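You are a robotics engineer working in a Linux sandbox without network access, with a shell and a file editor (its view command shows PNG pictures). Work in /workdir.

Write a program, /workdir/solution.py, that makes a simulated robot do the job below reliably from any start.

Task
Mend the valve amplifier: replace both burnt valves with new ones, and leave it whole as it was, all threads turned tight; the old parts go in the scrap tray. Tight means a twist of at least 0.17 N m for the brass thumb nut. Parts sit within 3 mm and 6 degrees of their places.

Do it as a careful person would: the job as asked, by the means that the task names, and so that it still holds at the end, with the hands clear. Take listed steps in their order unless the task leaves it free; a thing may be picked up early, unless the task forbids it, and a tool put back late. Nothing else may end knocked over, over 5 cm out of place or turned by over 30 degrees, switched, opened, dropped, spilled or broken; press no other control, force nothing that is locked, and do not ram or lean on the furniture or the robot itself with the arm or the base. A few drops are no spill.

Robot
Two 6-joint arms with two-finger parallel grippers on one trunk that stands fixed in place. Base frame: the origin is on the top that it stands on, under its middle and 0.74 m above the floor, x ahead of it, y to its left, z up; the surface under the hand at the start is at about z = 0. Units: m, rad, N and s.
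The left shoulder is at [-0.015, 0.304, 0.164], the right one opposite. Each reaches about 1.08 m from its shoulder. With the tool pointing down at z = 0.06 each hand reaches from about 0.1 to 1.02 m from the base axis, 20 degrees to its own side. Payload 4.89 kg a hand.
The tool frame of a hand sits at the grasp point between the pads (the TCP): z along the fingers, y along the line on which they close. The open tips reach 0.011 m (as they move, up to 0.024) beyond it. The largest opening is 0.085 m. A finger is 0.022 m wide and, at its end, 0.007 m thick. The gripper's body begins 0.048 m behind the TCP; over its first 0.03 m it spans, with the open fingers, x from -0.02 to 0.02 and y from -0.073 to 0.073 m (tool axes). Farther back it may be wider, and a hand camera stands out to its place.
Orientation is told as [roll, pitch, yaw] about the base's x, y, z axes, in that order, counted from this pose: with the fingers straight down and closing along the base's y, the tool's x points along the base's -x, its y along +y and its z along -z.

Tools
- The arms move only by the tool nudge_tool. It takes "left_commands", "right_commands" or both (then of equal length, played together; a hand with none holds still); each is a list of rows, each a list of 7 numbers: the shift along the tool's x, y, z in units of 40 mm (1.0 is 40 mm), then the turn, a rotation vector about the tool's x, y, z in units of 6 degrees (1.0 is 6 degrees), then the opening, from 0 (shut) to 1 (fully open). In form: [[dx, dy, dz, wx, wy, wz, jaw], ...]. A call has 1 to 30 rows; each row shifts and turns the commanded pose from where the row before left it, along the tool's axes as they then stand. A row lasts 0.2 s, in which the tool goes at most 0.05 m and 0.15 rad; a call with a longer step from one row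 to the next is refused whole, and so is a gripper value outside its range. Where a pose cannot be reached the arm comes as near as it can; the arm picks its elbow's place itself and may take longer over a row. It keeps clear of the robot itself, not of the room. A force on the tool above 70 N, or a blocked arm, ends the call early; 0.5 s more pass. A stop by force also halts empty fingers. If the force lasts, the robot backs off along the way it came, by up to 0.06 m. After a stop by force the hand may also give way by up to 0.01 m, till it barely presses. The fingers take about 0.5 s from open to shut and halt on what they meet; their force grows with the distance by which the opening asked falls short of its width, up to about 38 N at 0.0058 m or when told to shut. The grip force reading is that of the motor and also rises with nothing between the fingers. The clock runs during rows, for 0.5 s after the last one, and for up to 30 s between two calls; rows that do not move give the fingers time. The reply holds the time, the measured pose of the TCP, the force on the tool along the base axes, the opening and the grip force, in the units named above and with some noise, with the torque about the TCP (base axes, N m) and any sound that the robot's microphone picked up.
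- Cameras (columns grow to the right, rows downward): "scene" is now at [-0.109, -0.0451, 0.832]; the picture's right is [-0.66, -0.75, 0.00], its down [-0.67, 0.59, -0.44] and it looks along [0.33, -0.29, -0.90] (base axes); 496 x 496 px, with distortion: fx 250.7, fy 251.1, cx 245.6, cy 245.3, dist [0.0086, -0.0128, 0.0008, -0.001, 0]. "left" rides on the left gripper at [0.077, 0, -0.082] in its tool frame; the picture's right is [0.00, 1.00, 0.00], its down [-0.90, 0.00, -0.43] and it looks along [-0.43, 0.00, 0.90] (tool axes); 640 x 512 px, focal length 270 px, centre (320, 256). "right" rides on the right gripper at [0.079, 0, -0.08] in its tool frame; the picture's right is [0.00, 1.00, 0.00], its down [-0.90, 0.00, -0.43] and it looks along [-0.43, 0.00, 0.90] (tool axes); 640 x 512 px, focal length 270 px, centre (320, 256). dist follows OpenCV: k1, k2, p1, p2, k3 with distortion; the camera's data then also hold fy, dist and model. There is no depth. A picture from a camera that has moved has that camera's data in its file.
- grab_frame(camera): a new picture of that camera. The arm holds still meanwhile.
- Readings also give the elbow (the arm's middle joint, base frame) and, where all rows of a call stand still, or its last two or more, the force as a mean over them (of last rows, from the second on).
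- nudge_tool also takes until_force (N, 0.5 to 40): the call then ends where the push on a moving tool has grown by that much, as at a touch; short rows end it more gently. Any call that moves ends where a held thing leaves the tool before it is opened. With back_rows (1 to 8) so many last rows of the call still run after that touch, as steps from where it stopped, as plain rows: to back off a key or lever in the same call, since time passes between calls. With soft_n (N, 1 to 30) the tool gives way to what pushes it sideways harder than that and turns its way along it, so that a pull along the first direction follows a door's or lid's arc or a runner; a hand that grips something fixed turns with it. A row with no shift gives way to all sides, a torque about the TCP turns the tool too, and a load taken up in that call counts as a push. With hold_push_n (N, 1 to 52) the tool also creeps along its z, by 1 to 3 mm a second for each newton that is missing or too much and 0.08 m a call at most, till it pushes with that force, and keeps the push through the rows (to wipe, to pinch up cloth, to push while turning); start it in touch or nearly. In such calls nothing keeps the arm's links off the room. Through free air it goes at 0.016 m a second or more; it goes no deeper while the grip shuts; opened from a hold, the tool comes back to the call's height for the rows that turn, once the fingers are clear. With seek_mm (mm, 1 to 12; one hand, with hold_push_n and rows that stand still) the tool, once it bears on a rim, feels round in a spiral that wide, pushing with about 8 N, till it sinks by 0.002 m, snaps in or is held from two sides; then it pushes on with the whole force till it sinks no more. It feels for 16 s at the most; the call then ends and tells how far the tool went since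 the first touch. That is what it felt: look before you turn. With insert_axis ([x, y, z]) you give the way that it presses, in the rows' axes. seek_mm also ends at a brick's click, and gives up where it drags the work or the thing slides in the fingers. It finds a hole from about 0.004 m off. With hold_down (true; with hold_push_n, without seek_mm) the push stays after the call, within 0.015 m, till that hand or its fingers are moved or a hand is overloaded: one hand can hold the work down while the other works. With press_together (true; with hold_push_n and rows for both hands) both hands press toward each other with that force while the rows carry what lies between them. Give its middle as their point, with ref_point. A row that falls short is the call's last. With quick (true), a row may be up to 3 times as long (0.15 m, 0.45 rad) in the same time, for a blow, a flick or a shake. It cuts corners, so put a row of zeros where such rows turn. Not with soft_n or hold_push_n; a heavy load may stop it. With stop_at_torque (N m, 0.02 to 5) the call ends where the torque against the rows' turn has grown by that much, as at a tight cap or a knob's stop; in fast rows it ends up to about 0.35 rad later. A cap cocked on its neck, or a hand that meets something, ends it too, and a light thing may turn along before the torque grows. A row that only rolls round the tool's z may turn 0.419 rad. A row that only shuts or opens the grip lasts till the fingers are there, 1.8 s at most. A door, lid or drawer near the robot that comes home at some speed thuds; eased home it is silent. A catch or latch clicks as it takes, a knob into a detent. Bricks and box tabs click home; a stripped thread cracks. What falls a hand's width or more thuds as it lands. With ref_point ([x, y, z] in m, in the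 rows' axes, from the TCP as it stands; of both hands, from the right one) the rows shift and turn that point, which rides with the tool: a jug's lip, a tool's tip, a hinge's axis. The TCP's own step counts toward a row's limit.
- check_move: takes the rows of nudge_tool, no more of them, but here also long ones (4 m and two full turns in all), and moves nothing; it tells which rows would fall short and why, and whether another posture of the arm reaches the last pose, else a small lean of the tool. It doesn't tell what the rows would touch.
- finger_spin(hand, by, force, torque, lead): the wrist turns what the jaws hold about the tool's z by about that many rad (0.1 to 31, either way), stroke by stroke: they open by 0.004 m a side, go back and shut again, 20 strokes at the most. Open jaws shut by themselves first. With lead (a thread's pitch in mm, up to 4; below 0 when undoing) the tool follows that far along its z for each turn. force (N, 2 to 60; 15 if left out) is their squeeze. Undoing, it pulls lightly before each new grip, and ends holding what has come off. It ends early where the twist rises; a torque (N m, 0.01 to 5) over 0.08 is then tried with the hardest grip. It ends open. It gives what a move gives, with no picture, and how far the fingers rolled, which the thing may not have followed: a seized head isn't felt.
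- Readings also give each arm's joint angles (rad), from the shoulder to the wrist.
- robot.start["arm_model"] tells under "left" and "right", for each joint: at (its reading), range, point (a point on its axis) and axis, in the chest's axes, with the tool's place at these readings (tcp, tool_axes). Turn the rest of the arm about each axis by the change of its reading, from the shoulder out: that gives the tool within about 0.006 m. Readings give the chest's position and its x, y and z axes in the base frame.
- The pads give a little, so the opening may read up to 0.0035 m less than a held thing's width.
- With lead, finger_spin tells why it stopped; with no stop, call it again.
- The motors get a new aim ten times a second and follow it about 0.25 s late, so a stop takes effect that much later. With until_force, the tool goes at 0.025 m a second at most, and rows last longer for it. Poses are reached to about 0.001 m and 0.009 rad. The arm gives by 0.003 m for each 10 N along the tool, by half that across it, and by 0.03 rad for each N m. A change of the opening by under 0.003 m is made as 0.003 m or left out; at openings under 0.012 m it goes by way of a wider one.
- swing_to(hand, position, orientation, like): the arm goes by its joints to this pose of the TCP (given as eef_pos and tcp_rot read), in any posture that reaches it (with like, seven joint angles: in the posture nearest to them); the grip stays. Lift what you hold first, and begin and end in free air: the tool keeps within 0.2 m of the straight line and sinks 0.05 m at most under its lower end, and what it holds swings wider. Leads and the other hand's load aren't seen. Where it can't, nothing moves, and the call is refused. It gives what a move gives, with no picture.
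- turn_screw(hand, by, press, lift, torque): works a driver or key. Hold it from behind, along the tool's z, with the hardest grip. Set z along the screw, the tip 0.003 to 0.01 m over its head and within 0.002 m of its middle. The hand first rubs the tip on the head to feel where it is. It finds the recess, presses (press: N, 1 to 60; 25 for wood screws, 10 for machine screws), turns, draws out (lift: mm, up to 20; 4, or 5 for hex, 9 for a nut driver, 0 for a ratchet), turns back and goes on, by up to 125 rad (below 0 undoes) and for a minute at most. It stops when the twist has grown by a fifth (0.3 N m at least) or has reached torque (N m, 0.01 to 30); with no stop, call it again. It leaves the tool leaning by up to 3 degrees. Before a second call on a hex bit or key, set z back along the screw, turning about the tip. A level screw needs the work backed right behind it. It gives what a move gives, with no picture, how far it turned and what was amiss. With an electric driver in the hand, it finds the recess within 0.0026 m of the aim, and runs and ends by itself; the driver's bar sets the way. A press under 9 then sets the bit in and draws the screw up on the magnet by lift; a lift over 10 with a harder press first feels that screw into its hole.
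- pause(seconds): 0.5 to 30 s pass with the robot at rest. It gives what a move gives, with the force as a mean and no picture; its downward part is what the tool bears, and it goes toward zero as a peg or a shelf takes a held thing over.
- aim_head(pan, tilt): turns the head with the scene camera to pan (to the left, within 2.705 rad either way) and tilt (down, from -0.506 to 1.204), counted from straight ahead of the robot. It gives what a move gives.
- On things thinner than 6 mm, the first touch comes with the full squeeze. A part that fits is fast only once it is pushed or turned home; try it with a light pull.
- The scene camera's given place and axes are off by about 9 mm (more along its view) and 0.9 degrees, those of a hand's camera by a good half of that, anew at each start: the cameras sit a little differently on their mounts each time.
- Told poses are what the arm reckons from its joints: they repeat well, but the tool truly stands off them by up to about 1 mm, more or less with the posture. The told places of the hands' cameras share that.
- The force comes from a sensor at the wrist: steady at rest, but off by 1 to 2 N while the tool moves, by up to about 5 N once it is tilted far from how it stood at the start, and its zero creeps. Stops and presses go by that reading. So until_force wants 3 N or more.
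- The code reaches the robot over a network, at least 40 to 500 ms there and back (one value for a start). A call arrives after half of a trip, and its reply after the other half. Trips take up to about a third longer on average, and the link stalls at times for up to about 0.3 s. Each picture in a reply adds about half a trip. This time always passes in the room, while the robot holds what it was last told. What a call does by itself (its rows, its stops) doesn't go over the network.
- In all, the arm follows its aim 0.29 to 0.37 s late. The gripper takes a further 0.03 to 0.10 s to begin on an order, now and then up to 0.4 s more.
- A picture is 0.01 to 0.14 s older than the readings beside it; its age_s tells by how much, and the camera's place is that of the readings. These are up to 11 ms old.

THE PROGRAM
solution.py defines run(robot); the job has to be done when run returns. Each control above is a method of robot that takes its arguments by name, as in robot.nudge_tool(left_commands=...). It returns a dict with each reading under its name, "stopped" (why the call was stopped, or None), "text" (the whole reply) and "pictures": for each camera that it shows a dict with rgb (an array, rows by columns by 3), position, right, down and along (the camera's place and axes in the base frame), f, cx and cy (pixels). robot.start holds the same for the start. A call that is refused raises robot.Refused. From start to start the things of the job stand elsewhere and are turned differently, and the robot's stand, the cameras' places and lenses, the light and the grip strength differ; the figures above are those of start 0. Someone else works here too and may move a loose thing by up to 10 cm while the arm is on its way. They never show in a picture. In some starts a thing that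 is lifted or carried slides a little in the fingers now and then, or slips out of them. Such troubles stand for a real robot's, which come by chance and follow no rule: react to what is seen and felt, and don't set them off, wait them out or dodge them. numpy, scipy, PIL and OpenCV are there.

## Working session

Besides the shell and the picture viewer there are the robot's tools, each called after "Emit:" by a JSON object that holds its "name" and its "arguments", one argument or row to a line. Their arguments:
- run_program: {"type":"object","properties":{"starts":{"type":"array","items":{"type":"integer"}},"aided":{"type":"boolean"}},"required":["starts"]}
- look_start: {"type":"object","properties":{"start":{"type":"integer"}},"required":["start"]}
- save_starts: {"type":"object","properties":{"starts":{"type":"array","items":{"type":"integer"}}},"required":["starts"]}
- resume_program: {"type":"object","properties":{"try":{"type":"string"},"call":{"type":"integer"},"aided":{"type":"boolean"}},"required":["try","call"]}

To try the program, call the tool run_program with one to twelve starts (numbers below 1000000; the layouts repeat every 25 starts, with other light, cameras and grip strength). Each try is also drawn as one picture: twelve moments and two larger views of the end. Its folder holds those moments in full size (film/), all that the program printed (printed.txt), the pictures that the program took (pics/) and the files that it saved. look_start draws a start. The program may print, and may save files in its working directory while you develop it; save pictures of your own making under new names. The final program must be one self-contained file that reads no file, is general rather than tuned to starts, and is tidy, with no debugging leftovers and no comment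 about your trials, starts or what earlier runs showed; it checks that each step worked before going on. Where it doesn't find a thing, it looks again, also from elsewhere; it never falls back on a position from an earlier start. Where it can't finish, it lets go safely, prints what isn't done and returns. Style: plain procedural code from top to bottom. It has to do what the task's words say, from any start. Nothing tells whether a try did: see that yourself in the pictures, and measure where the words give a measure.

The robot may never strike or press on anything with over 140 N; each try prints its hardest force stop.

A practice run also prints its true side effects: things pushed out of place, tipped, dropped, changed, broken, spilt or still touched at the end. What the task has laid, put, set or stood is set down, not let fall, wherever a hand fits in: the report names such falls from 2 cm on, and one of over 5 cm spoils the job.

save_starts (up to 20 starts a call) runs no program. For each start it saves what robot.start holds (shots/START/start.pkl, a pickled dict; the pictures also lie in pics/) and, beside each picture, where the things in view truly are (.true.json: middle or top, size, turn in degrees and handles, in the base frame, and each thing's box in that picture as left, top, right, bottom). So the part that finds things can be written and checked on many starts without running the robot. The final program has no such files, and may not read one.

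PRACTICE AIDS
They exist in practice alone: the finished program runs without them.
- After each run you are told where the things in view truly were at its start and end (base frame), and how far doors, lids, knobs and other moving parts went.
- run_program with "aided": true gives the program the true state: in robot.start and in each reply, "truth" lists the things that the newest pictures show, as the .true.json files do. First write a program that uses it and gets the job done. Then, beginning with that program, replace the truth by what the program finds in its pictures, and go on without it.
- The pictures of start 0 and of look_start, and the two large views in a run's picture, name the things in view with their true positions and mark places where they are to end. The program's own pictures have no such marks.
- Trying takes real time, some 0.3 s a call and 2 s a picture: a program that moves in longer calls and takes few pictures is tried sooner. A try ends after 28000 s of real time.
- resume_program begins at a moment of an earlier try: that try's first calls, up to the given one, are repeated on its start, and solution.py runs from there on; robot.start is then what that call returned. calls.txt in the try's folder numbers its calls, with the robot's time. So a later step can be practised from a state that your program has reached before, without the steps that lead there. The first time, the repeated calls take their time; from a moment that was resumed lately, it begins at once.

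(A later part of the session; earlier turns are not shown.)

```bash
cd /workdir && cat build.sh && wc -l src/*.py && cat src/a_head.py src/b_arm.py src/c_move.py
```

```text
#!/bin/bash
cd /workdir
cat src/a_head.py src/b_arm.py src/c_move.py src/d_see.py src/e_things.py src/f_find.py src/g_hand.py src/h_job.py "$@" > solution.py
python3 -m py_compile solution.py && wc -l solution.py
    97 src/a_head.py
   218 src/b_arm.py
   157 src/c_move.py
   297 src/d_see.py
    69 src/dev.py
   231 src/e_things.py
   289 src/f_find.py
   314 src/g_hand.py
   532 src/h_job.py
  2204 total
"""Mend the valve amplifier: open it, swap the two burnt valves for new ones and close it again.

The right arm does the job; the left one only holds a new valve while the right one changes its
grip. Places are 4 x 4 frames in the base frame. Things are found by colour, then measured by fitting
their edges in the hand camera's pictures. Every move through the air is checked against a model of
the arm and the bench.
"""
from itertools import islice, product

import cv2
import numpy as np
from scipy.spatial.transform import Rotation

UP = np.array([0.0, 0.0, 1.0])
STATE = {}          # the robot, its last reply, the commanded pose, the camera's correction
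THINGS = {}         # name -> (frame, boxes): what the arm has to keep clear of
MOUNTED = {}        # name -> frame on the amplifier, for the parts that sit on it


class Trouble(Exception):
    """A step did not work out."""


# ---------------------------------------------------------------- frames

def frame(position=(0, 0, 0), turn=(0, 0, 0)):
    """A frame from a position and a rotation vector or matrix."""
    result = np.eye(4)
    turn = np.asarray(turn, float)
    result[:3, :3] = turn if turn.ndim == 2 else cv2.Rodrigues(turn)[0]
    result[:3, 3] = position
    return result


def flat(x, y, z=0.0, yaw=0.0):
    return frame((x, y, z), (0, 0, yaw))


def shifted(place, by):
    return frame(by) @ place


def backed(tool, by):
    return tool @ frame((0, 0, -by))


def rolled(place, by):
    return place @ frame(turn=(0, 0, by))


def inverse(place):
    return frame(-place[:3, :3].T @ place[:3, 3], place[:3, :3].T)


def apply(place, points):
    return np.asarray(points, float) @ place[:3, :3].T + place[:3, 3]


def turn_of(place):
    return Rotation.from_matrix(place[:3, :3]).as_rotvec()


def yaw_of(place):
    return np.arctan2(place[1, 0], place[0, 0])


def apart(a, b):
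    """Distance and angle between two frames."""
    cosine = (np.sum(a[:3, :3] * b[:3, :3]) - 1) / 2
    return np.linalg.norm(a[:3, 3] - b[:3, 3]), np.arccos(np.clip(cosine, -1, 1))


def between(a, b, share):
    turn = frame(turn=turn_of(inverse(a) @ b) * share)
    return frame(a[:3, 3] + (b[:3, 3] - a[:3, 3]) * share, (a @ turn)[:3, :3])


def wrapped(angle, period=2 * np.pi):
    return (angle + period / 2) % period - period / 2


def box(x0, x1, y0, y1, z0, z1):
    return np.array([[x0, y0, z0], [x1, y1, z1]], float)


def corners(bounds):
    return np.array([[x, y, z] for x in bounds[:, 0] for y in bounds[:, 1] for z in bounds[:, 2]])


DOWN = frame(turn=(0, np.pi, 0))        # fingers straight down, closing along y


def from_above(x, y, z, yaw=0.0, lean=0.0):
    """A tool frame whose camera looks toward yaw; with lean > 0 the fingers point that way too."""
    return flat(x, y, z, yaw) @ DOWN @ frame(turn=(0, -lean, 0))


# ---------------------------------------------------------------- the arm's geometry

JOINT_LOW = np.array([-2.9, -1.6, 0.15, -1.1, 0.3, -2.98])
JOINT_HIGH = np.array([2.9, 1.9, 2.8, 4.7, 2.84, 2.98])
FOOT = np.array([0.06, -0.42])          # the right arm's first axis
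SHOULDER_SWEEP = 0.224                  # how far its shoulder swings out, at the height of the cage
OWN_MARGIN = 0.01                       # how far the robot keeps its fingers from its arm
SPIN_RADIUS = 0.195                     # nearer to the first axis than this, the shoulder is in the way of rolling fingers
HOVER = 0.065                           # how far from a thing the hand stops to look at it
MARGINS = (0.015, 0.015, 0.011, 0.008, 0.006, 0.006, 0.006)        # the room kept on the way, for one try of a step after another
CLUTTER_HEIGHT = 0.035
ARM_GIVE = 0.008                        # how far the hand lags when it drags the amplifier
CAMERA_MOUNT = rolled(frame((0.077, 0, -0.0814), (0, -np.radians(25.5), 0)), np.pi / 2)
TRUNK = (np.eye(4), [box(-0.13, 0.055, -0.05, 0.05, 0, 0.19), box(-0.02, 0.14, 0.34, 0.5, 0, 0.24)])
NECK = (frame((0, 0, 0.164), (0, -0.246, 0)), [box(-0.022, 0.022, -0.022, 0.022, 0, 0.7), box(-0.08, 0.1, -0.09, 0.09, 0.58, 0.8)])
HAND_BOXES = [box(-0.043, 0.043, -0.043, 0.043, -0.17, -0.072), box(0.03, 0.105, -0.035, 0.035, -0.137, -0.073),
              box(-0.02, 0.02, -0.066, 0.066, -0.08, -0.025), box(-0.012, 0.012, -0.034, 0.034, -0.025, 0.023)]


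def skeleton(joints, side=1):
    """The tool frames, and the points and axes of the links, for rows of joint angles."""
    q = np.atleast_2d(joints)[:, :, None]
    heading, zero = side * q[:, 0], 0 * q[:, 0]
    ahead = np.hstack([np.cos(heading), np.sin(heading), zero])
    aside = side * np.hstack([-np.sin(heading), np.cos(heading), zero])
    bend = q[:, 1] + q[:, 2]
    pitch = bend - q[:, 3]
    base = zero + [FOOT[0], side * FOOT[1], 0.164]
    elbow = base + 0.425 * (np.sin(q[:, 1]) * ahead + np.cos(q[:, 1]) * UP)
    wrist = elbow + 0.392 * (np.sin(bend) * ahead + np.cos(bend) * UP)
    onward = np.cos(pitch) * ahead - np.sin(pitch) * UP
    centre = wrist + 0.134 * aside + 0.1 * onward
    z = aside * np.cos(q[:, 4]) - (np.sin(pitch) * ahead + np.cos(pitch) * UP) * np.sin(q[:, 4])
    x = -onward * np.cos(q[:, 5]) - side * np.cross(z, onward) * np.sin(q[:, 5])
    tools = np.tile(np.eye(4), (len(q), 1, 1))
    tools[:, :3] = np.stack([x, np.cross(z, x), z, centre + 0.242 * z], axis=2)
    return tools, base, elbow, wrist, centre, aside, onward


def joints_for(tool):
    """The right arm's joint angles for a tool frame, or None where it is out of reach."""
    x, z = tool[:3, 0], tool[:3, 2]
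    centre = tool[:3, 3] - 0.242 * z - [*FOOT, 0.164]
    radius = np.hypot(centre[0], centre[1])
    if radius < 0.15:
        return None
    heading = np.arctan2(centre[1], centre[0]) - np.arcsin(0.134 / radius)
    ahead = np.array([np.cos(heading), np.sin(heading), 0])
    pitch = np.arctan2(-z @ ahead, -z[2])
    onward = np.cos(pitch) * ahead - np.sin(pitch) * UP
    out, high = (centre - 0.1 * onward) @ ahead, centre[2] - 0.1 * onward[2]
    cosine = (out ** 2 + high ** 2 - 0.425 ** 2 - 0.392 ** 2) / (2 * 0.425 * 0.392)
    if abs(cosine) > 1:
        return None
    elbow = np.arccos(cosine)
    shoulder = np.arctan2(out, high) - np.arctan2(0.392 * np.sin(elbow), 0.425 + 0.392 * cosine)
    swing = np.arccos(np.clip(z[1] * ahead[0] - z[0] * ahead[1], -1, 1))
    roll = np.arctan2(-np.cross(z, onward) @ x, -onward @ x)
    joints = np.array([heading, shoulder, elbow, shoulder + elbow - pitch, swing, roll])
    return joints if np.all(joints > JOINT_LOW) and np.all(joints < JOINT_HIGH) else None


def swung(tool, by):
    """Where a turn of the right arm's first joint takes a tool frame."""
    return flat(*FOOT, 0, by) @ flat(*-FOOT) @ tool


def tip_reach(gap):
    """How far the finger tips stand beyond the TCP."""
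    return np.sqrt(0.0572 ** 2 - (gap / 2 - 0.005) ** 2) - 0.0335


def finger_parts(gap):
    """One finger as straight pieces: (y, z) at both ends, half width along x, half thickness."""
    y, tip = gap / 2, tip_reach(gap)
    knuckle = (y + 0.0255, tip - 0.051)
    crank = (0.055 + gap / 12, -0.063 - gap * 0.28)
    return [((y + 0.004, tip - 0.004), (y + 0.004, tip - 0.036), 0.011, 0.004),
            ((y + 0.007, tip - 0.026), (y + 0.012, tip - 0.045), 0.013, 0.007),
            ((y + 0.012, tip - 0.042), knuckle, 0.014, 0.007),
            (knuckle, crank, 0.014, 0.008),
            ((y + 0.008, tip - 0.046), (0.013, -0.077), 0.02, 0.007)]


def hand_balls(gap):
    """The gripper and its camera as balls (x, y, z, radius) in the tool frame."""
    balls = [(0, 0, z, 0.043) for z in (-0.135, -0.115, -0.095)]
    balls += [(0, y, -0.07, 0.023) for y in (-0.02, 0, 0.02)]
    balls += [(x, y, z, 0.022) for x, z in ((0.05, -0.115), (0.083, -0.095)) for y in (-0.012, 0.012)]
    for start, end, width, radius in finger_parts(gap):
        for y, z in np.linspace(start, end, 5):
            balls += [(x, side * y, z, radius) for x in (radius - width, 0, width - radius) for side in (-1, 1)]
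    return np.array(balls)


def balls_of(boxes):
    """Fill boxes with balls."""
    balls = []
    for low, high in boxes:
        radius = min(np.min(high - low) / 2, 0.014)
        axes = [np.linspace(a + radius, b - radius, int(np.ceil((b - a - 2 * radius) / 0.016)) + 1)
                for a, b in zip(low, high)]
        balls += [(x, y, z, radius) for x in axes[0] for y in axes[1] for z in axes[2]]
    return np.array(balls)


def arm_balls(joints):
    """The tool frames, and the links as balls: centres, radii and the number of their link."""
    tools, base, elbow, wrist, centre, aside, onward = skeleton(joints)
    z = tools[:, :3, 2]
    ahead = np.cross(aside, UP)
    links = [(base - 0.13 * UP, base + 0.02 * UP, 0.066, 4),
             (base + 0.05 * aside, base + 0.145 * aside, 0.075, 5),
             (base + 0.138 * aside, elbow + 0.138 * aside, 0.062, 14),
             (elbow + 0.02 * aside, elbow + 0.155 * aside, 0.07, 4),
             (elbow + 0.007 * aside, wrist + 0.007 * aside, 0.047, 13),
             (wrist - 0.025 * aside, wrist + 0.134 * aside, 0.05, 6),
             (centre - 0.125 * onward, centre, 0.05, 5),
             (centre - 0.025 * z, centre + 0.085 * z, 0.047, 5)]
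    rim = base + 0.186 * aside
    links += [(rim + 0.046 * spoke, rim - 0.046 * spoke, 0.03, 2)
              for spoke in (ahead, UP, 0.707 * (ahead + UP), 0.707 * (ahead - UP))]
    links += [(base + 0.138 * aside, base + 0.138 * aside, 0.086, 1)]
    centres = np.concatenate([np.linspace(a, b, count, axis=1) for a, b, _, count in links], axis=1)
    counts = [link[3] for link in links]
    numbers = [*range(8), 1, 1, 1, 1, 1]
    return tools, centres, np.repeat([link[2] for link in links], counts), np.repeat(numbers, counts)


def box_distance(points, place, boxes):
    """Distance from each point to the nearest of a thing's boxes (below 0 inside)."""
    local = apply(inverse(place), points)
    nearest = np.inf
    for low, high in boxes:
        out = np.maximum(low - local, local - high)
        nearest = np.minimum(nearest, np.linalg.norm(np.maximum(out, 0), axis=-1) + np.minimum(out.max(-1), 0))
    return nearest


def room_distance(points, skip=()):
    """Distance from each point to the known things and to the odds and ends on the bench."""
    nearest = np.hypot(bench_distance("clutter", points), np.maximum(points[..., 2] - CLUTTER_HEIGHT, 0))
    for name, (place, boxes) in THINGS.items():
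        if name not in skip:
            nearest = np.minimum(nearest, box_distance(points, place, boxes))
    return nearest


def clearance(joints, gap, load=None, skip=(), low=False):
    """The least room that arm, hand and load have, for each row of joint angles.

    The hand and its load may touch the things named in skip; with low, also the bench. On the way
    (not low) the shoulder's room counts threefold: it follows the first joint alone and cannot stray.
    """
    tools, arm, radii, link = arm_balls(joints)
    hand = hand_balls(gap) if load is None else np.vstack([hand_balls(gap), load])
    held = hand[:, :3] @ tools[:, :3, :3].transpose(0, 2, 1) + tools[:, None, :3, 3]
    room = [(room_distance(arm[:, link == 1]) - radii[link == 1]) * (1 if low else 3),
            np.minimum(room_distance(arm[:, link > 1]), arm[:, link > 1, 2] - 0.01) - radii[link > 1],
            room_distance(held, skip) - hand[:, 3]]
    bulky = slice(0, 10) if low else slice(None)
    room.append(held[:, bulky, 2] - hand[bulky, 3])
    every = np.r_[0:10, 10:len(hand):5]
    for mine, my_radii, others in ((held[:, every], hand[every, 3] + OWN_MARGIN * (every >= 10), (link < 3) | (link == 4)),
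                                   (arm[:, link > 4], radii[link > 4], link < 3)):
        spans = np.linalg.norm(mine[:, :, None] - arm[:, None, others], axis=3) - radii[others]
        room.append(spans.min(2) - my_radii)
    return np.min([part.min(1) for part in room], axis=0)


def joint_steps(a, b, step=0.035):
    weights = np.array([1, 1, 1, 0.5, 0.5, 0.3])
    return np.linspace(a, b, int(np.max(np.abs(b - a) * weights) / step) + 2)


def find_path(start, goal, gap, load=None):
    """Joint waypoints from start to goal that keep clear of everything, or None."""
    ends = clearance(np.array([start, goal]), gap, load)

    def free(a, b):
        steps = joint_steps(a, b)
        wanted = np.full(len(steps), STATE["margin"])
        for end, room in zip((start, goal), ends):
            wanted = np.minimum(wanted, room - 0.002 + 0.02 * np.abs(steps - end).max(1))
        return all(np.all(clearance(steps[part], gap, load) >= wanted[part])
                   for part in (slice(None, None, 6), slice(None)))

    def raised(joints, height):
        tool = skeleton(joints)[0][0]
        return joints_for(shifted(tool, UP * max(height - tool[2, 3], 0)))

    if free(start, goal):
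        return [start, goal]
    for height in (0.14, 0.2, 0.26, 0.32, 0.38, 0.44):
        path = [start, raised(start, height), raised(goal, height), goal]
        if all(q is not None for q in path) and all(free(a, b) for a, b in zip(path, path[1:])):
            return path
    random = np.random.default_rng(0)
    trees = [[[start]], [[goal]]]
    for count in range(240):
        grown, other = trees[count % 2], trees[1 - count % 2]
        near = (start, goal)[random.integers(2)]
        level = random.uniform() < 0.7 and max(abs(q[4] - np.pi / 2) for q in (start, goal)) < 0.05
        via = near + random.normal(size=6) * [0.4, 0.35, 0.4, 0.4, 0.3, 0.9]
        if level:
            via[3:5] = via[1] + via[2] - (near[1] + near[2] - near[3]), near[4]
        via = np.clip(via, JOINT_LOW, JOINT_HIGH)
        if skeleton(via)[0][0, 2, 2] > -0.45 or clearance(via, gap, load)[0] < STATE["margin"]:
            continue
        stems = [min(tree, key=lambda path: np.abs(path[-1] - via).sum()) for tree in (grown, other)]
        if free(stems[0][-1], via):
            grown.append(stems[0] + [via])
            if free(via, stems[1][-1]):
                path = grown[-1] + stems[1][::-1]
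                return path[::-1] if count % 2 else path
    return None


# ---------------------------------------------------------------- moving

def measured(hand="right"):
    reply = STATE["reply"]
    turn = Rotation.from_euler("xyz", reply[hand + "_tcp_rot"]).as_matrix()
    return frame(reply[hand + "_eef_pos"], turn) @ DOWN


def reading(name):
    return np.array(STATE["reply"]["right_" + name])


def rows_through(start, poses, gap):
    rows = []
    for pose in poses:
        step = inverse(start) @ pose
        rows.append([*(step[:3, 3] / 0.04), *(turn_of(step) / np.radians(6)), gap / 0.085])
        start = pose
    return np.array(rows).tolist()


def play(poses, gap=None, **options):
    """Take the right hand through these frames; returns why it stopped early, or None."""
    if gap is not None:
        STATE["gap"] = gap
    for first in range(0, len(poses), 30):
        part = poses[first:first + 30]
        reply = STATE["robot"].nudge_tool(right_commands=rows_through(STATE["tool"], part, STATE["gap"]), **options)
        STATE["reply"] = reply
        stopped = reply["stopped"] or ("out of reach" if "out of reach" in reply["text"] else None)
        if stopped or "hold_push_n" in options:
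            STATE["tool"] = measured()
            return stopped
        pressed = np.linalg.norm(reading("contact_force")) > 7
        STATE["tool"] = between(part[-1], measured(), 0 if pressed else 0.5)
    return None


def line_to(goal, step=0.03, start=None):
    start = STATE["tool"] if start is None else start
    distance, angle = apart(start, goal)
    count = int(max(distance / step, angle / 0.12)) + 1
    return [between(start, goal, (i + 1) / count) for i in range(count)]


def slide(goal, step=0.03, gap=None, **options):
    """Move in a straight line."""
    return play(line_to(goal, step), gap, **options)


def rise(height, step=0.03, **options):
    return slide(shifted(STATE["tool"], UP * height), step, **options)


def settle(goal):
    """Bring the tool to a frame close by, as exactly as it goes."""
    for _ in range(5):
        stopped = slide(goal, 0.005, until_force=6)
        STATE["tool"] = measured()
        distance, angle = apart(STATE["tool"], goal)
        if stopped or distance < 0.0007 and angle < 0.007:
            return


def reach_in(goal):
    """Move the open fingers along their length to a frame; False where something is in their way."""
    slide(backed(goal, apart(STATE["tool"], goal)[0] - 0.005))
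    slide(goal, 0.005, until_force=6)
    return apart(measured(), goal)[0] < 0.005


def set_jaws(gap):
    play([STATE["tool"]], gap)
    return float(reading("finger_gap"))


def frames_along(path, side=1):
    """Tool frames along joint waypoints, spaced to fit into rows."""
    fine = skeleton(np.vstack([joint_steps(a, b, 0.005) for a, b in zip(path, path[1:])]), side)[0]
    poses = [fine[0]]
    for pose in fine[1:-1]:
        distance, angle = apart(poses[-1], pose)
        if distance > 0.03 or angle > 0.11:
            poses.append(pose)
    return poses[1:] + [fine[-1]]


def load_balls():
    return None if STATE["held"] is None else STATE["held"]["balls"]


def robot_agrees(poses, gap):
    """Whether the robot itself finds these frames in reach."""
    rows = rows_through(STATE["tool"], poses[::-(len(poses) // 30 + 1)][::-1], gap)
    return "fall short" not in STATE["robot"].check_move(right_commands=rows)["text"]


def travel(goal, gap=None):
    """Go to a tool frame through free air. False, with nothing moved, where there is no way."""
    joints = joints_for(goal)
    gap = STATE["gap"] if gap is None else gap
    width = max(gap, float(reading("finger_gap")))
    if joints is None or clearance(joints, width, load_balls())[0] < 0.002:
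        return False
    start = joints_for(STATE["tool"])
    start = np.delete(reading("joint angles"), 2) if start is None else start
    path = find_path(start, joints, width, load_balls())
    if path is None or not robot_agrees(frames_along(path), gap):
        return False
    stopped = play(frames_along(path), gap)
    if stopped or apart(measured(), goal)[0] > 0.012:
        raise Trouble(f"a move through the air fell short ({stopped})")
    return True


def take_working_posture(hand):
    """An arm that leans backward over its foot stands up, turns round and leans forward."""
    heading = STATE["reply"][hand + "_joint angles"][0]
    if abs(heading) > 2:
        turning = [(angle, 0.9) for angle in np.linspace(heading, np.clip(heading, -1.55, 0.1), 3)]
        for angle, elbow in turning + [(turning[-1][0], 1.7)]:
            joints = [angle, -0.45, elbow, elbow - 0.45, np.pi / 2, angle]
            position = skeleton(joints, 1 if hand == "right" else -1)[0][0, :3, 3]
            STATE["reply"] = STATE["robot"].swing_to(hand=hand, position=position.tolist(), orientation=[0, 0, 0],
                                                     like=np.insert(joints, 2, 0).tolist())
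        STATE["tool"] = measured()


def room_at(tool, gap, skip=(), load=None):
    """The least room that the hand has in coming to a frame along its fingers and leaving it upward."""
    joints = [joints_for(pose) for pose in (tool, backed(tool, HOVER / 2), backed(tool, HOVER), shifted(tool, UP * HOVER))]
    if any(q is None for q in joints) or np.ptp(joints, axis=0).max() > 1.2:
        return -1.0
    return clearance(np.array(joints), gap, load, skip, low=True).min()


def play_left(poses, gap):
    """Take the left hand through these frames, and note the room that its arm then takes."""
    for first in range(0, len(poses), 30):
        rows = rows_through(measured("left"), poses[first:first + 30], gap)
        STATE["reply"] = STATE["robot"].nudge_tool(left_commands=rows)
        if STATE["reply"]["stopped"]:
            break
    _, centres, radii, link = arm_balls(np.delete(STATE["reply"]["left_joint angles"], 2))
    low, high = [centres[0] * [1, -1, 1] + side * radii[:, None] for side in (-1, 1)]
    THINGS["left arm"] = (np.eye(4), [np.array([low[link == i].min(0), high[link == i].max(0)]) for i in range(1, 8)])
    THINGS["left hand"] = (measured("left"), HAND_BOXES)
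    if STATE["reply"]["stopped"] or apart(measured("left"), poses[-1])[0] > 0.01:
        raise Trouble(f"the left arm fell short ({STATE['reply']['stopped']})")


def slide_left(goal, gap):
    play_left(line_to(goal, 0.02, measured("left")), gap)


def swing_left(joints, gap):
    play_left(frames_along([np.delete(STATE["reply"]["left_joint angles"], 2), np.array(joints)], -1), gap)
```

```bash
cd /workdir && cat src/g_hand.py
```

```text
# ---------------------------------------------------------------- handling

def has_slipped():
    return reading("finger_gap") < kind_of(holding())["width"] - 0.006


def check_hold():
    if has_slipped():
        raise Trouble(f"the {holding()} has slipped out of the fingers")


def wrist_turn(tool):
    joints = joints_for(tool)
    return np.pi if joints is None else abs(joints[5])


def lying_grip(along, lean, side, turn, offset=0.0, skew=0.0):
    """A grip across a lying valve. A skew one turns the valve as the jaws close."""
    depth = (0.0123 - 0.011 * abs(np.sin(lean)) - 0.027 * abs(side)) / np.cos(lean)
    point = inverse(VALVE["rest"]) @ frame((along - 0.041, 0, 0.0148))
    hand = backed(frame(turn=(0, lean, 0)) @ from_above(0, 0, 0, turn), 0.0236 - depth)
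    width = 0.032 if along < 0.045 else 0.0285
    return {"tool": point @ flat(0, offset, 0, skew) @ frame(turn=(side, 0, 0)) @ hand, "held": inverse(point @ hand),
            "gap": (width + 0.022 * abs(np.sin(skew))) / np.cos(skew) + 0.011,
            "skew": skew, "handy": along > 0.05 and lean > -0.1 and not skew}


def standing_grip(name, turn, lean=0.0, along=0.0):
    """A grip from above. It is a handy one if it is upright and in the middle, and has room at the thing's seat."""
    kind = kind_of(name)
    tool = backed(from_above(along, 0, kind["grip"] - 0.0235 + 0.009 * abs(lean), turn, lean), 0.0235)
    handy = not lean and not along
    if handy and name in ("bar", "cage"):
        handy = room_at(place_of("amplifier") @ SEATS[name] @ tool, 0.045, [name, *MOUNTED]) > -0.001
    return {"tool": tool, "held": inverse(tool), "gap": kind["width"] + 0.016, "skew": 0, "handy": handy}


def handy_valve_grips(offsets=(0,), places=(0.058,)):
    return [lying_grip(along, lean, side, turn, offset) for offset, side, along, lean, turn in
            product(offsets, (0, 0.22, -0.22), places, (0.15, 0, 0.35, 0.55), (0, np.pi))]


def odd_valve_grips(skews):
    return [lying_grip(along, lean, side, turn, 0, skew) for skew, side, along, lean, turn in
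            product(skews, (0, 0.22, -0.22), (0.042, 0.058, 0.022), (0, -0.3, 0.3, -0.55, 0.55, -0.8, 0.8), (0, np.pi))]


def lying_grips():
    return handy_valve_grips((0, 0.0035, -0.0035), (0.058, 0.052, 0.064)) + odd_valve_grips((0, 0.4, -0.4, 0.7, -0.7))


def standing_grips(name):
    kind, seated = kind_of(name), is_seated(name)
    turns = np.arange(6) * np.pi / 6 if kind is NUT or is_valve(name) else [0]
    turns = (-FLATS, FLATS) if is_valve(name) and seated else turns
    tools = {turn + half: place_of(name) @ standing_grip(name, turn + half)["tool"] for turn in turns for half in (0, np.pi)}
    turns = sorted(tools, key=lambda turn: wrist_turn(tools[turn]) - 500 * min(room_at(tools[turn], 0.045, (name,)), 0.008))
    leans = (0,) if seated or is_valve(name) else (0, 0.3, -0.3, 0.55, -0.55, 0.75, -0.75)
    places = (0, 0.03, -0.03, 0.06, -0.06) if kind is BAR and not seated else (0,)
    grips = [standing_grip(name, turn, lean, along) for lean, along, turn in product(leans, places, turns)]
    return sorted(grips, key=lambda grip: not grip["handy"])


def grips_for(name):
    """The ways to take a thing, in the order of liking, each with the tool's frame in the thing's."""
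    upright = place_of(name)[2, 2]
    return (lying_grips() if is_valve(name) and upright < 0.9 else []) + (standing_grips(name) if upright > 0.5 else [])


def was_blocked(tool):
    """Whether something has twice been in the way of the fingers at about this frame."""
    return sum(apart(tool, other)[0] < 0.018 and abs(tool[:3, 1] @ other[:3, 1]) > 0.95 for other in STATE["blocked"]) > 1


def room_in_taking(name, grip):
    """The least room that the hand has in coming to a thing and closing on it, and the thing where a skew grip turns it."""
    tool = place_of(name) @ grip["tool"]
    room = room_at(tool, grip["gap"], (name,))
    if grip["skew"] and room > -0.002:
        room = min(room, room_at(tool, (grip["gap"] + 0.03) / 2, (name,)), room_at(tool, 0.033, (name,)),
                   gap_between(name, tool @ grip["held"], model_of(name)["others"]) + 0.008)
    return room


def usable_grips(name):
    """The grips that leave the hand room, then those that are tight."""
    tight = []
    for grip in grips_for(name):
        room = -1 if was_blocked(place_of(name) @ grip["tool"]) else room_in_taking(name, grip)
        if room > (0.003 if place_of(name)[2, 2] < 0.5 else 0.001):
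            yield grip
        elif room > -0.002:
            tight.append((room, grip))
    yield from (grip for _, grip in sorted(tight, key=lambda item: -item[0]))


def some_of(options):
    """The first few options, then ever fewer of the later ones."""
    return (option for i, option in enumerate(islice(options, 130)) if i < 4 or i & (i - 1) == 0 or i % 24 == 12)


def hover_at(name):
    """Bring the open hand near a thing; returns the grip that it is set for."""
    for grip in some_of(usable_grips(name)):
        if travel(backed(place_of(name) @ grip["tool"], HOVER), grip["gap"]):
            return grip
    raise Trouble(f"the hand cannot get at the {name}")


def close_in(name):
    """Put the open fingers round a thing, after a last look at where it is now. Returns the grip."""
    for _ in range(5):
        grip, view = approach("amplifier" if name in MOUNTED else name, lambda: hover_at(name))
        if "holder" in THINGS and box_distance(middle_of(name), *THINGS["holder"]) < 0.1:
            locate("holder", view)
        goal = place_of(name) @ grip["tool"]
        if room_in_taking(name, grip) > -0.002:
            if reach_in(goal):
                short = apply(inverse(measured()), goal[:3, 3])[2]
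                return {**grip, "held": shifted(grip["held"], (0, 0, short))}
            slide(backed(goal, HOVER))
            STATE["blocked"].append(goal)
    STATE["blocked"] = STATE["blocked"][-1:]
    raise Trouble(f"the fingers did not get round the {name}")


def ways_to_free(name):
    """Short shifts of a lying valve, along and across itself, to where the jaws get round it; the best first."""
    place, others = place_of(name), model_of(name)["others"]
    ground, least = place @ inverse(VALVE["rest"]), min(gap_between(name, place, others), 0) - 0.002
    ways = []
    for along, across in product(np.arange(-0.06, 0.061, 0.015), (0, 0.007, -0.007, 0.015, -0.015)):
        way = [ground @ flat(along * share, across * share) @ VALVE["rest"] for share in (0.33, 0.67, 1)]
        borne = box_distance(apply(way[-1], 0.04 * UP) - 0.025 * UP, *THINGS["amplifier"]) < -0.006 or name not in MOUNTED
        if borne and all(gap_between(name, step, others) > least for step in way):
            room = max(room_at(way[-1] @ grip["tool"], grip["gap"], (name,)) for grip in odd_valve_grips((0,))[::3])
            ways.append((min(room, 0.008) - 0.04 * abs(along) - 0.1 * abs(across), room, along, across))
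    return [ground[:3, :3] @ (along, 2 * across, 0) for _, room, along, across in sorted(ways, reverse=True) if room > 0.001]


def draw_free(name):
    """Press the finger tips on a lying valve that the jaws cannot get round, and draw it into the open.

    It rolls sideways half as far as the fingers go.
    """
    ground = place_of(name) @ inverse(VALVE["rest"])
    for shift, lean, side, along, turn in product(ways_to_free(name)[:4], (0, 0.4, -0.4), (0, 0.25, -0.25), (0.004, 0.016, -0.018), range(4)):
        tips = ground @ frame((along, 0, 0.027), (side, lean, 0)) @ from_above(0, 0, 0, turn * np.pi / 2)
        tool = backed(tips, tip_reach(0.012))
        if all(room_at(shifted(tool, share * shift), 0.012, (name,)) > 0.001 for share in (0, 0.5, 1)):
            if travel(backed(tool, HOVER), 0.012):
                slide(backed(tool, 0.012))
                slide(backed(tool, -0.008), 0.001, until_force=3)
                slide(shifted(STATE["tool"], shift), 0.003, until_force=12)
                slide(backed(STATE["tool"], HOVER))
                find_fallen(name)
                return True
    return False


def take(name, height):
    """Grip a thing and lift it by this height, unless the hand has it already."""
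    if holding() == name:
        return
    if name not in MOUNTED and not can_take(name):
        make_room([name])
    grip = close_in(name)
    width = set_jaws(0)
    if abs(width - kind_of(name)["width"] - 0.001) > 0.0055:
        set_jaws(grip["gap"])
        slide(backed(STATE["tool"], HOVER))
        STATE["fallen"] = None if is_seated(name) else name
        raise Trouble(f"the jaws did not close on the {name}")
    if is_valve(name) and grip["handy"] and abs(grip["held"][2, 2]) < 0.95 and width > VALVE["width"] + 0.0012:
        grip = {"held": grip["held"] @ END_FOR_END, "handy": False}      # too wide for the glass: this is the base
    if name not in MOUNTED:
        note_vacated(*THINGS[name])
    hold(name, grip["held"])
    STATE["handy"], STATE["pins known"], STATE["blocked"] = grip["handy"], False, []
    rise(0.02, 0.003)
    check_hold()
    rise(height - 0.02, 0.012)
    check_hold()


def tool_for(place):
    """The tool frame that brings the held thing to this frame."""
    return place @ inverse(STATE["held"]["grip"])


def carry(place):
    """Take the held thing to a frame through free air; False where there is no way."""
    done = travel(tool_for(place))
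    check_hold()
    return done


def height_over(place):
    return measured()[2, 3] - tool_for(place)[2, 3]


def lower(place, first=0.0):
    """Bring the held thing straight down on a frame, slowly from the height of its first touch on.

    Returns how far above that frame it has come to rest.
    """
    if height_over(place) < first + 0.008 or not rise(first + 0.006 - height_over(place), 0.005, until_force=6):
        rise(-0.012 - height_over(place), 0.001, until_force=4)
    check_hold()
    return height_over(place)


def release(place):
    """Let go of the held thing, which stays at this frame, and draw the hand back."""
    name, STATE["held"] = holding(), None
    put(name, place)
    set_jaws(kind_of(name)["width"] + 0.016)
    slide(backed(STATE["tool"], HOVER), 0.012)


def free_spots(name):
    """Frames on the bare bench where a part is out of the way of the work, best first."""
    kind = kind_of(name)
    extent = apply(kind["rest"], np.vstack([corners(bounds) for bounds in kind["boxes"]]))
    low, high = extent.min(0), extent.max(0)
    tall = high[2] > 0.05
    room, slack = STATE["unsure"].copy(), np.full(GRID.shape[:2], 0.1)
    for other, (place, boxes) in THINGS.items():
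        away = box_distance(GRID + 0.01 * UP, place, boxes)
        room = np.minimum(room, away)
        if other in SPARES or other == "tray" and tall:
            slack = np.minimum(slack, away)
    if tall:
        room = np.minimum(room, np.linalg.norm(GRID[..., :2] - FOOT, axis=2) - SHOULDER_SWEEP + 0.01)
    x, y = place_of("amplifier")[:2, 3]
    spots = np.array(list(product(np.arange(0.06, 0.46, 0.01), y + np.arange(-0.4, 0.45, 0.01), np.arange(24) * np.pi / 12)))
    outline = np.array([a + 1j * b for a in np.linspace(low[0], high[0], 12) for b in (low[1], 0, high[1])] + [0.02j, -0.02j])
    points = spots[:, :1] + 1j * spots[:, 1:2] + np.exp(1j * spots[:, 2:]) * outline
    cells = (np.dstack([points.real, points.imag]) - GRID[0, 0, :2]) / 0.004
    room, slack = [sample(np.float32(field), cells).min(1) for field in (room, slack)]
    worth = 2 * np.minimum(room, 0.03) + slack - 0.08 * np.hypot(spots[:, 0] - x, spots[:, 1] - y)
    order = [i for i in np.argsort(-worth) if room[i] > 0.006]
    return [flat(*spots[i, :2], 0, spots[i, 2]) @ kind["rest"] for i in order[::len(order) // 3000 + 1]]


def set_down(name, needs, pose=np.eye(4)):
    """Set the held part on a free spot of the bench, in this pose; returns the spot.

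    needs are lists of frames for the tool there; the hand has to have room at one frame out of each.
    """
    spots = (spot for spot in free_spots(name) if room_at(tool_for(spot @ pose), 0.045, load=load_balls()) > 0.005
             and all(any(room_at(spot @ tool, 0.045) > 0.007 for tool in tools) for tools in needs))
    spot = next((spot for spot in some_of(spots) if carry(shifted(spot @ pose, 0.04 * UP))), None)
    if spot is None:
        raise Trouble(f"there is no room to set the {name} down")
    measure_held(look())
    if not -0.01 < lower(spot @ pose) < 0.008:
        THINGS[f"something {len(THINGS)}"] = (spot, kind_of(name)["boxes"])
        rise(HOVER)
        raise Trouble(f"the bench is not bare where the {name} was to go")
    release(spot @ pose)
    return spot


def set_aside(name, height):
    """Take a part and set it down on the bench, where the hand can take it up again in a handy way."""
    take(name, height)
    THINGS.pop("room for the " + name, None)
    again = handy_valve_grips() if is_valve(name) else [standing_grip(name, turn) for turn in (0, np.pi)]
    set_down(name, [[grip["tool"] for grip in again if grip["handy"]] or [inverse(STATE["held"]["grip"])]])


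def bring_over(seat, height):
    if not carry(shifted(place_of("amplifier") @ seat, UP * height)):
        raise Trouble(f"the {holding()} cannot be brought to the amplifier")


def line_up(seat, height):
    """Bring the held thing to this height over a frame on the amplifier, and look at both."""
    measure_held(approach("amplifier", lambda: bring_over(seat, height))[1])
    check_hold()


def seat_on(seat, clear, first, deep):
    """Lower the held thing over its studs, from the height clear on, till it is less than deep above its seat.

    first is the height at which it meets the studs. Where it catches there, the hand feels for the way.
    """
    line_up(seat, clear)
    settle(tool_for(shifted(place_of("amplifier") @ seat, UP * clear)))
    for turn in (0, 0, 0.012, -0.012, 0.024, -0.024, 0):
        rise(first + 0.007 - height_over(place_of("amplifier") @ seat), 0.005, until_force=8)
        view = look()
        check_hold()
        measure("amplifier", view, place_of("amplifier"))
        measure_held(view)
        place = place_of("amplifier") @ rolled(seat, turn)
        settle(tool_for(shifted(place, UP * (first + 0.006))))
        if lower(place, first) < deep:
            return
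        felt = play([STATE["tool"]] * 2, hold_push_n=8, seek_mm=4)
        check_hold()
        if "sank" in (felt or "") and height_over(place) < deep + 0.002:
            return
        rise(0.003)
    rise(clear - first, 0.008)
    raise Trouble(f"the {holding()} does not go into its place")


def mount(name, seat):
    release(place_of("amplifier") @ seat)
    MOUNTED[name] = seat
```

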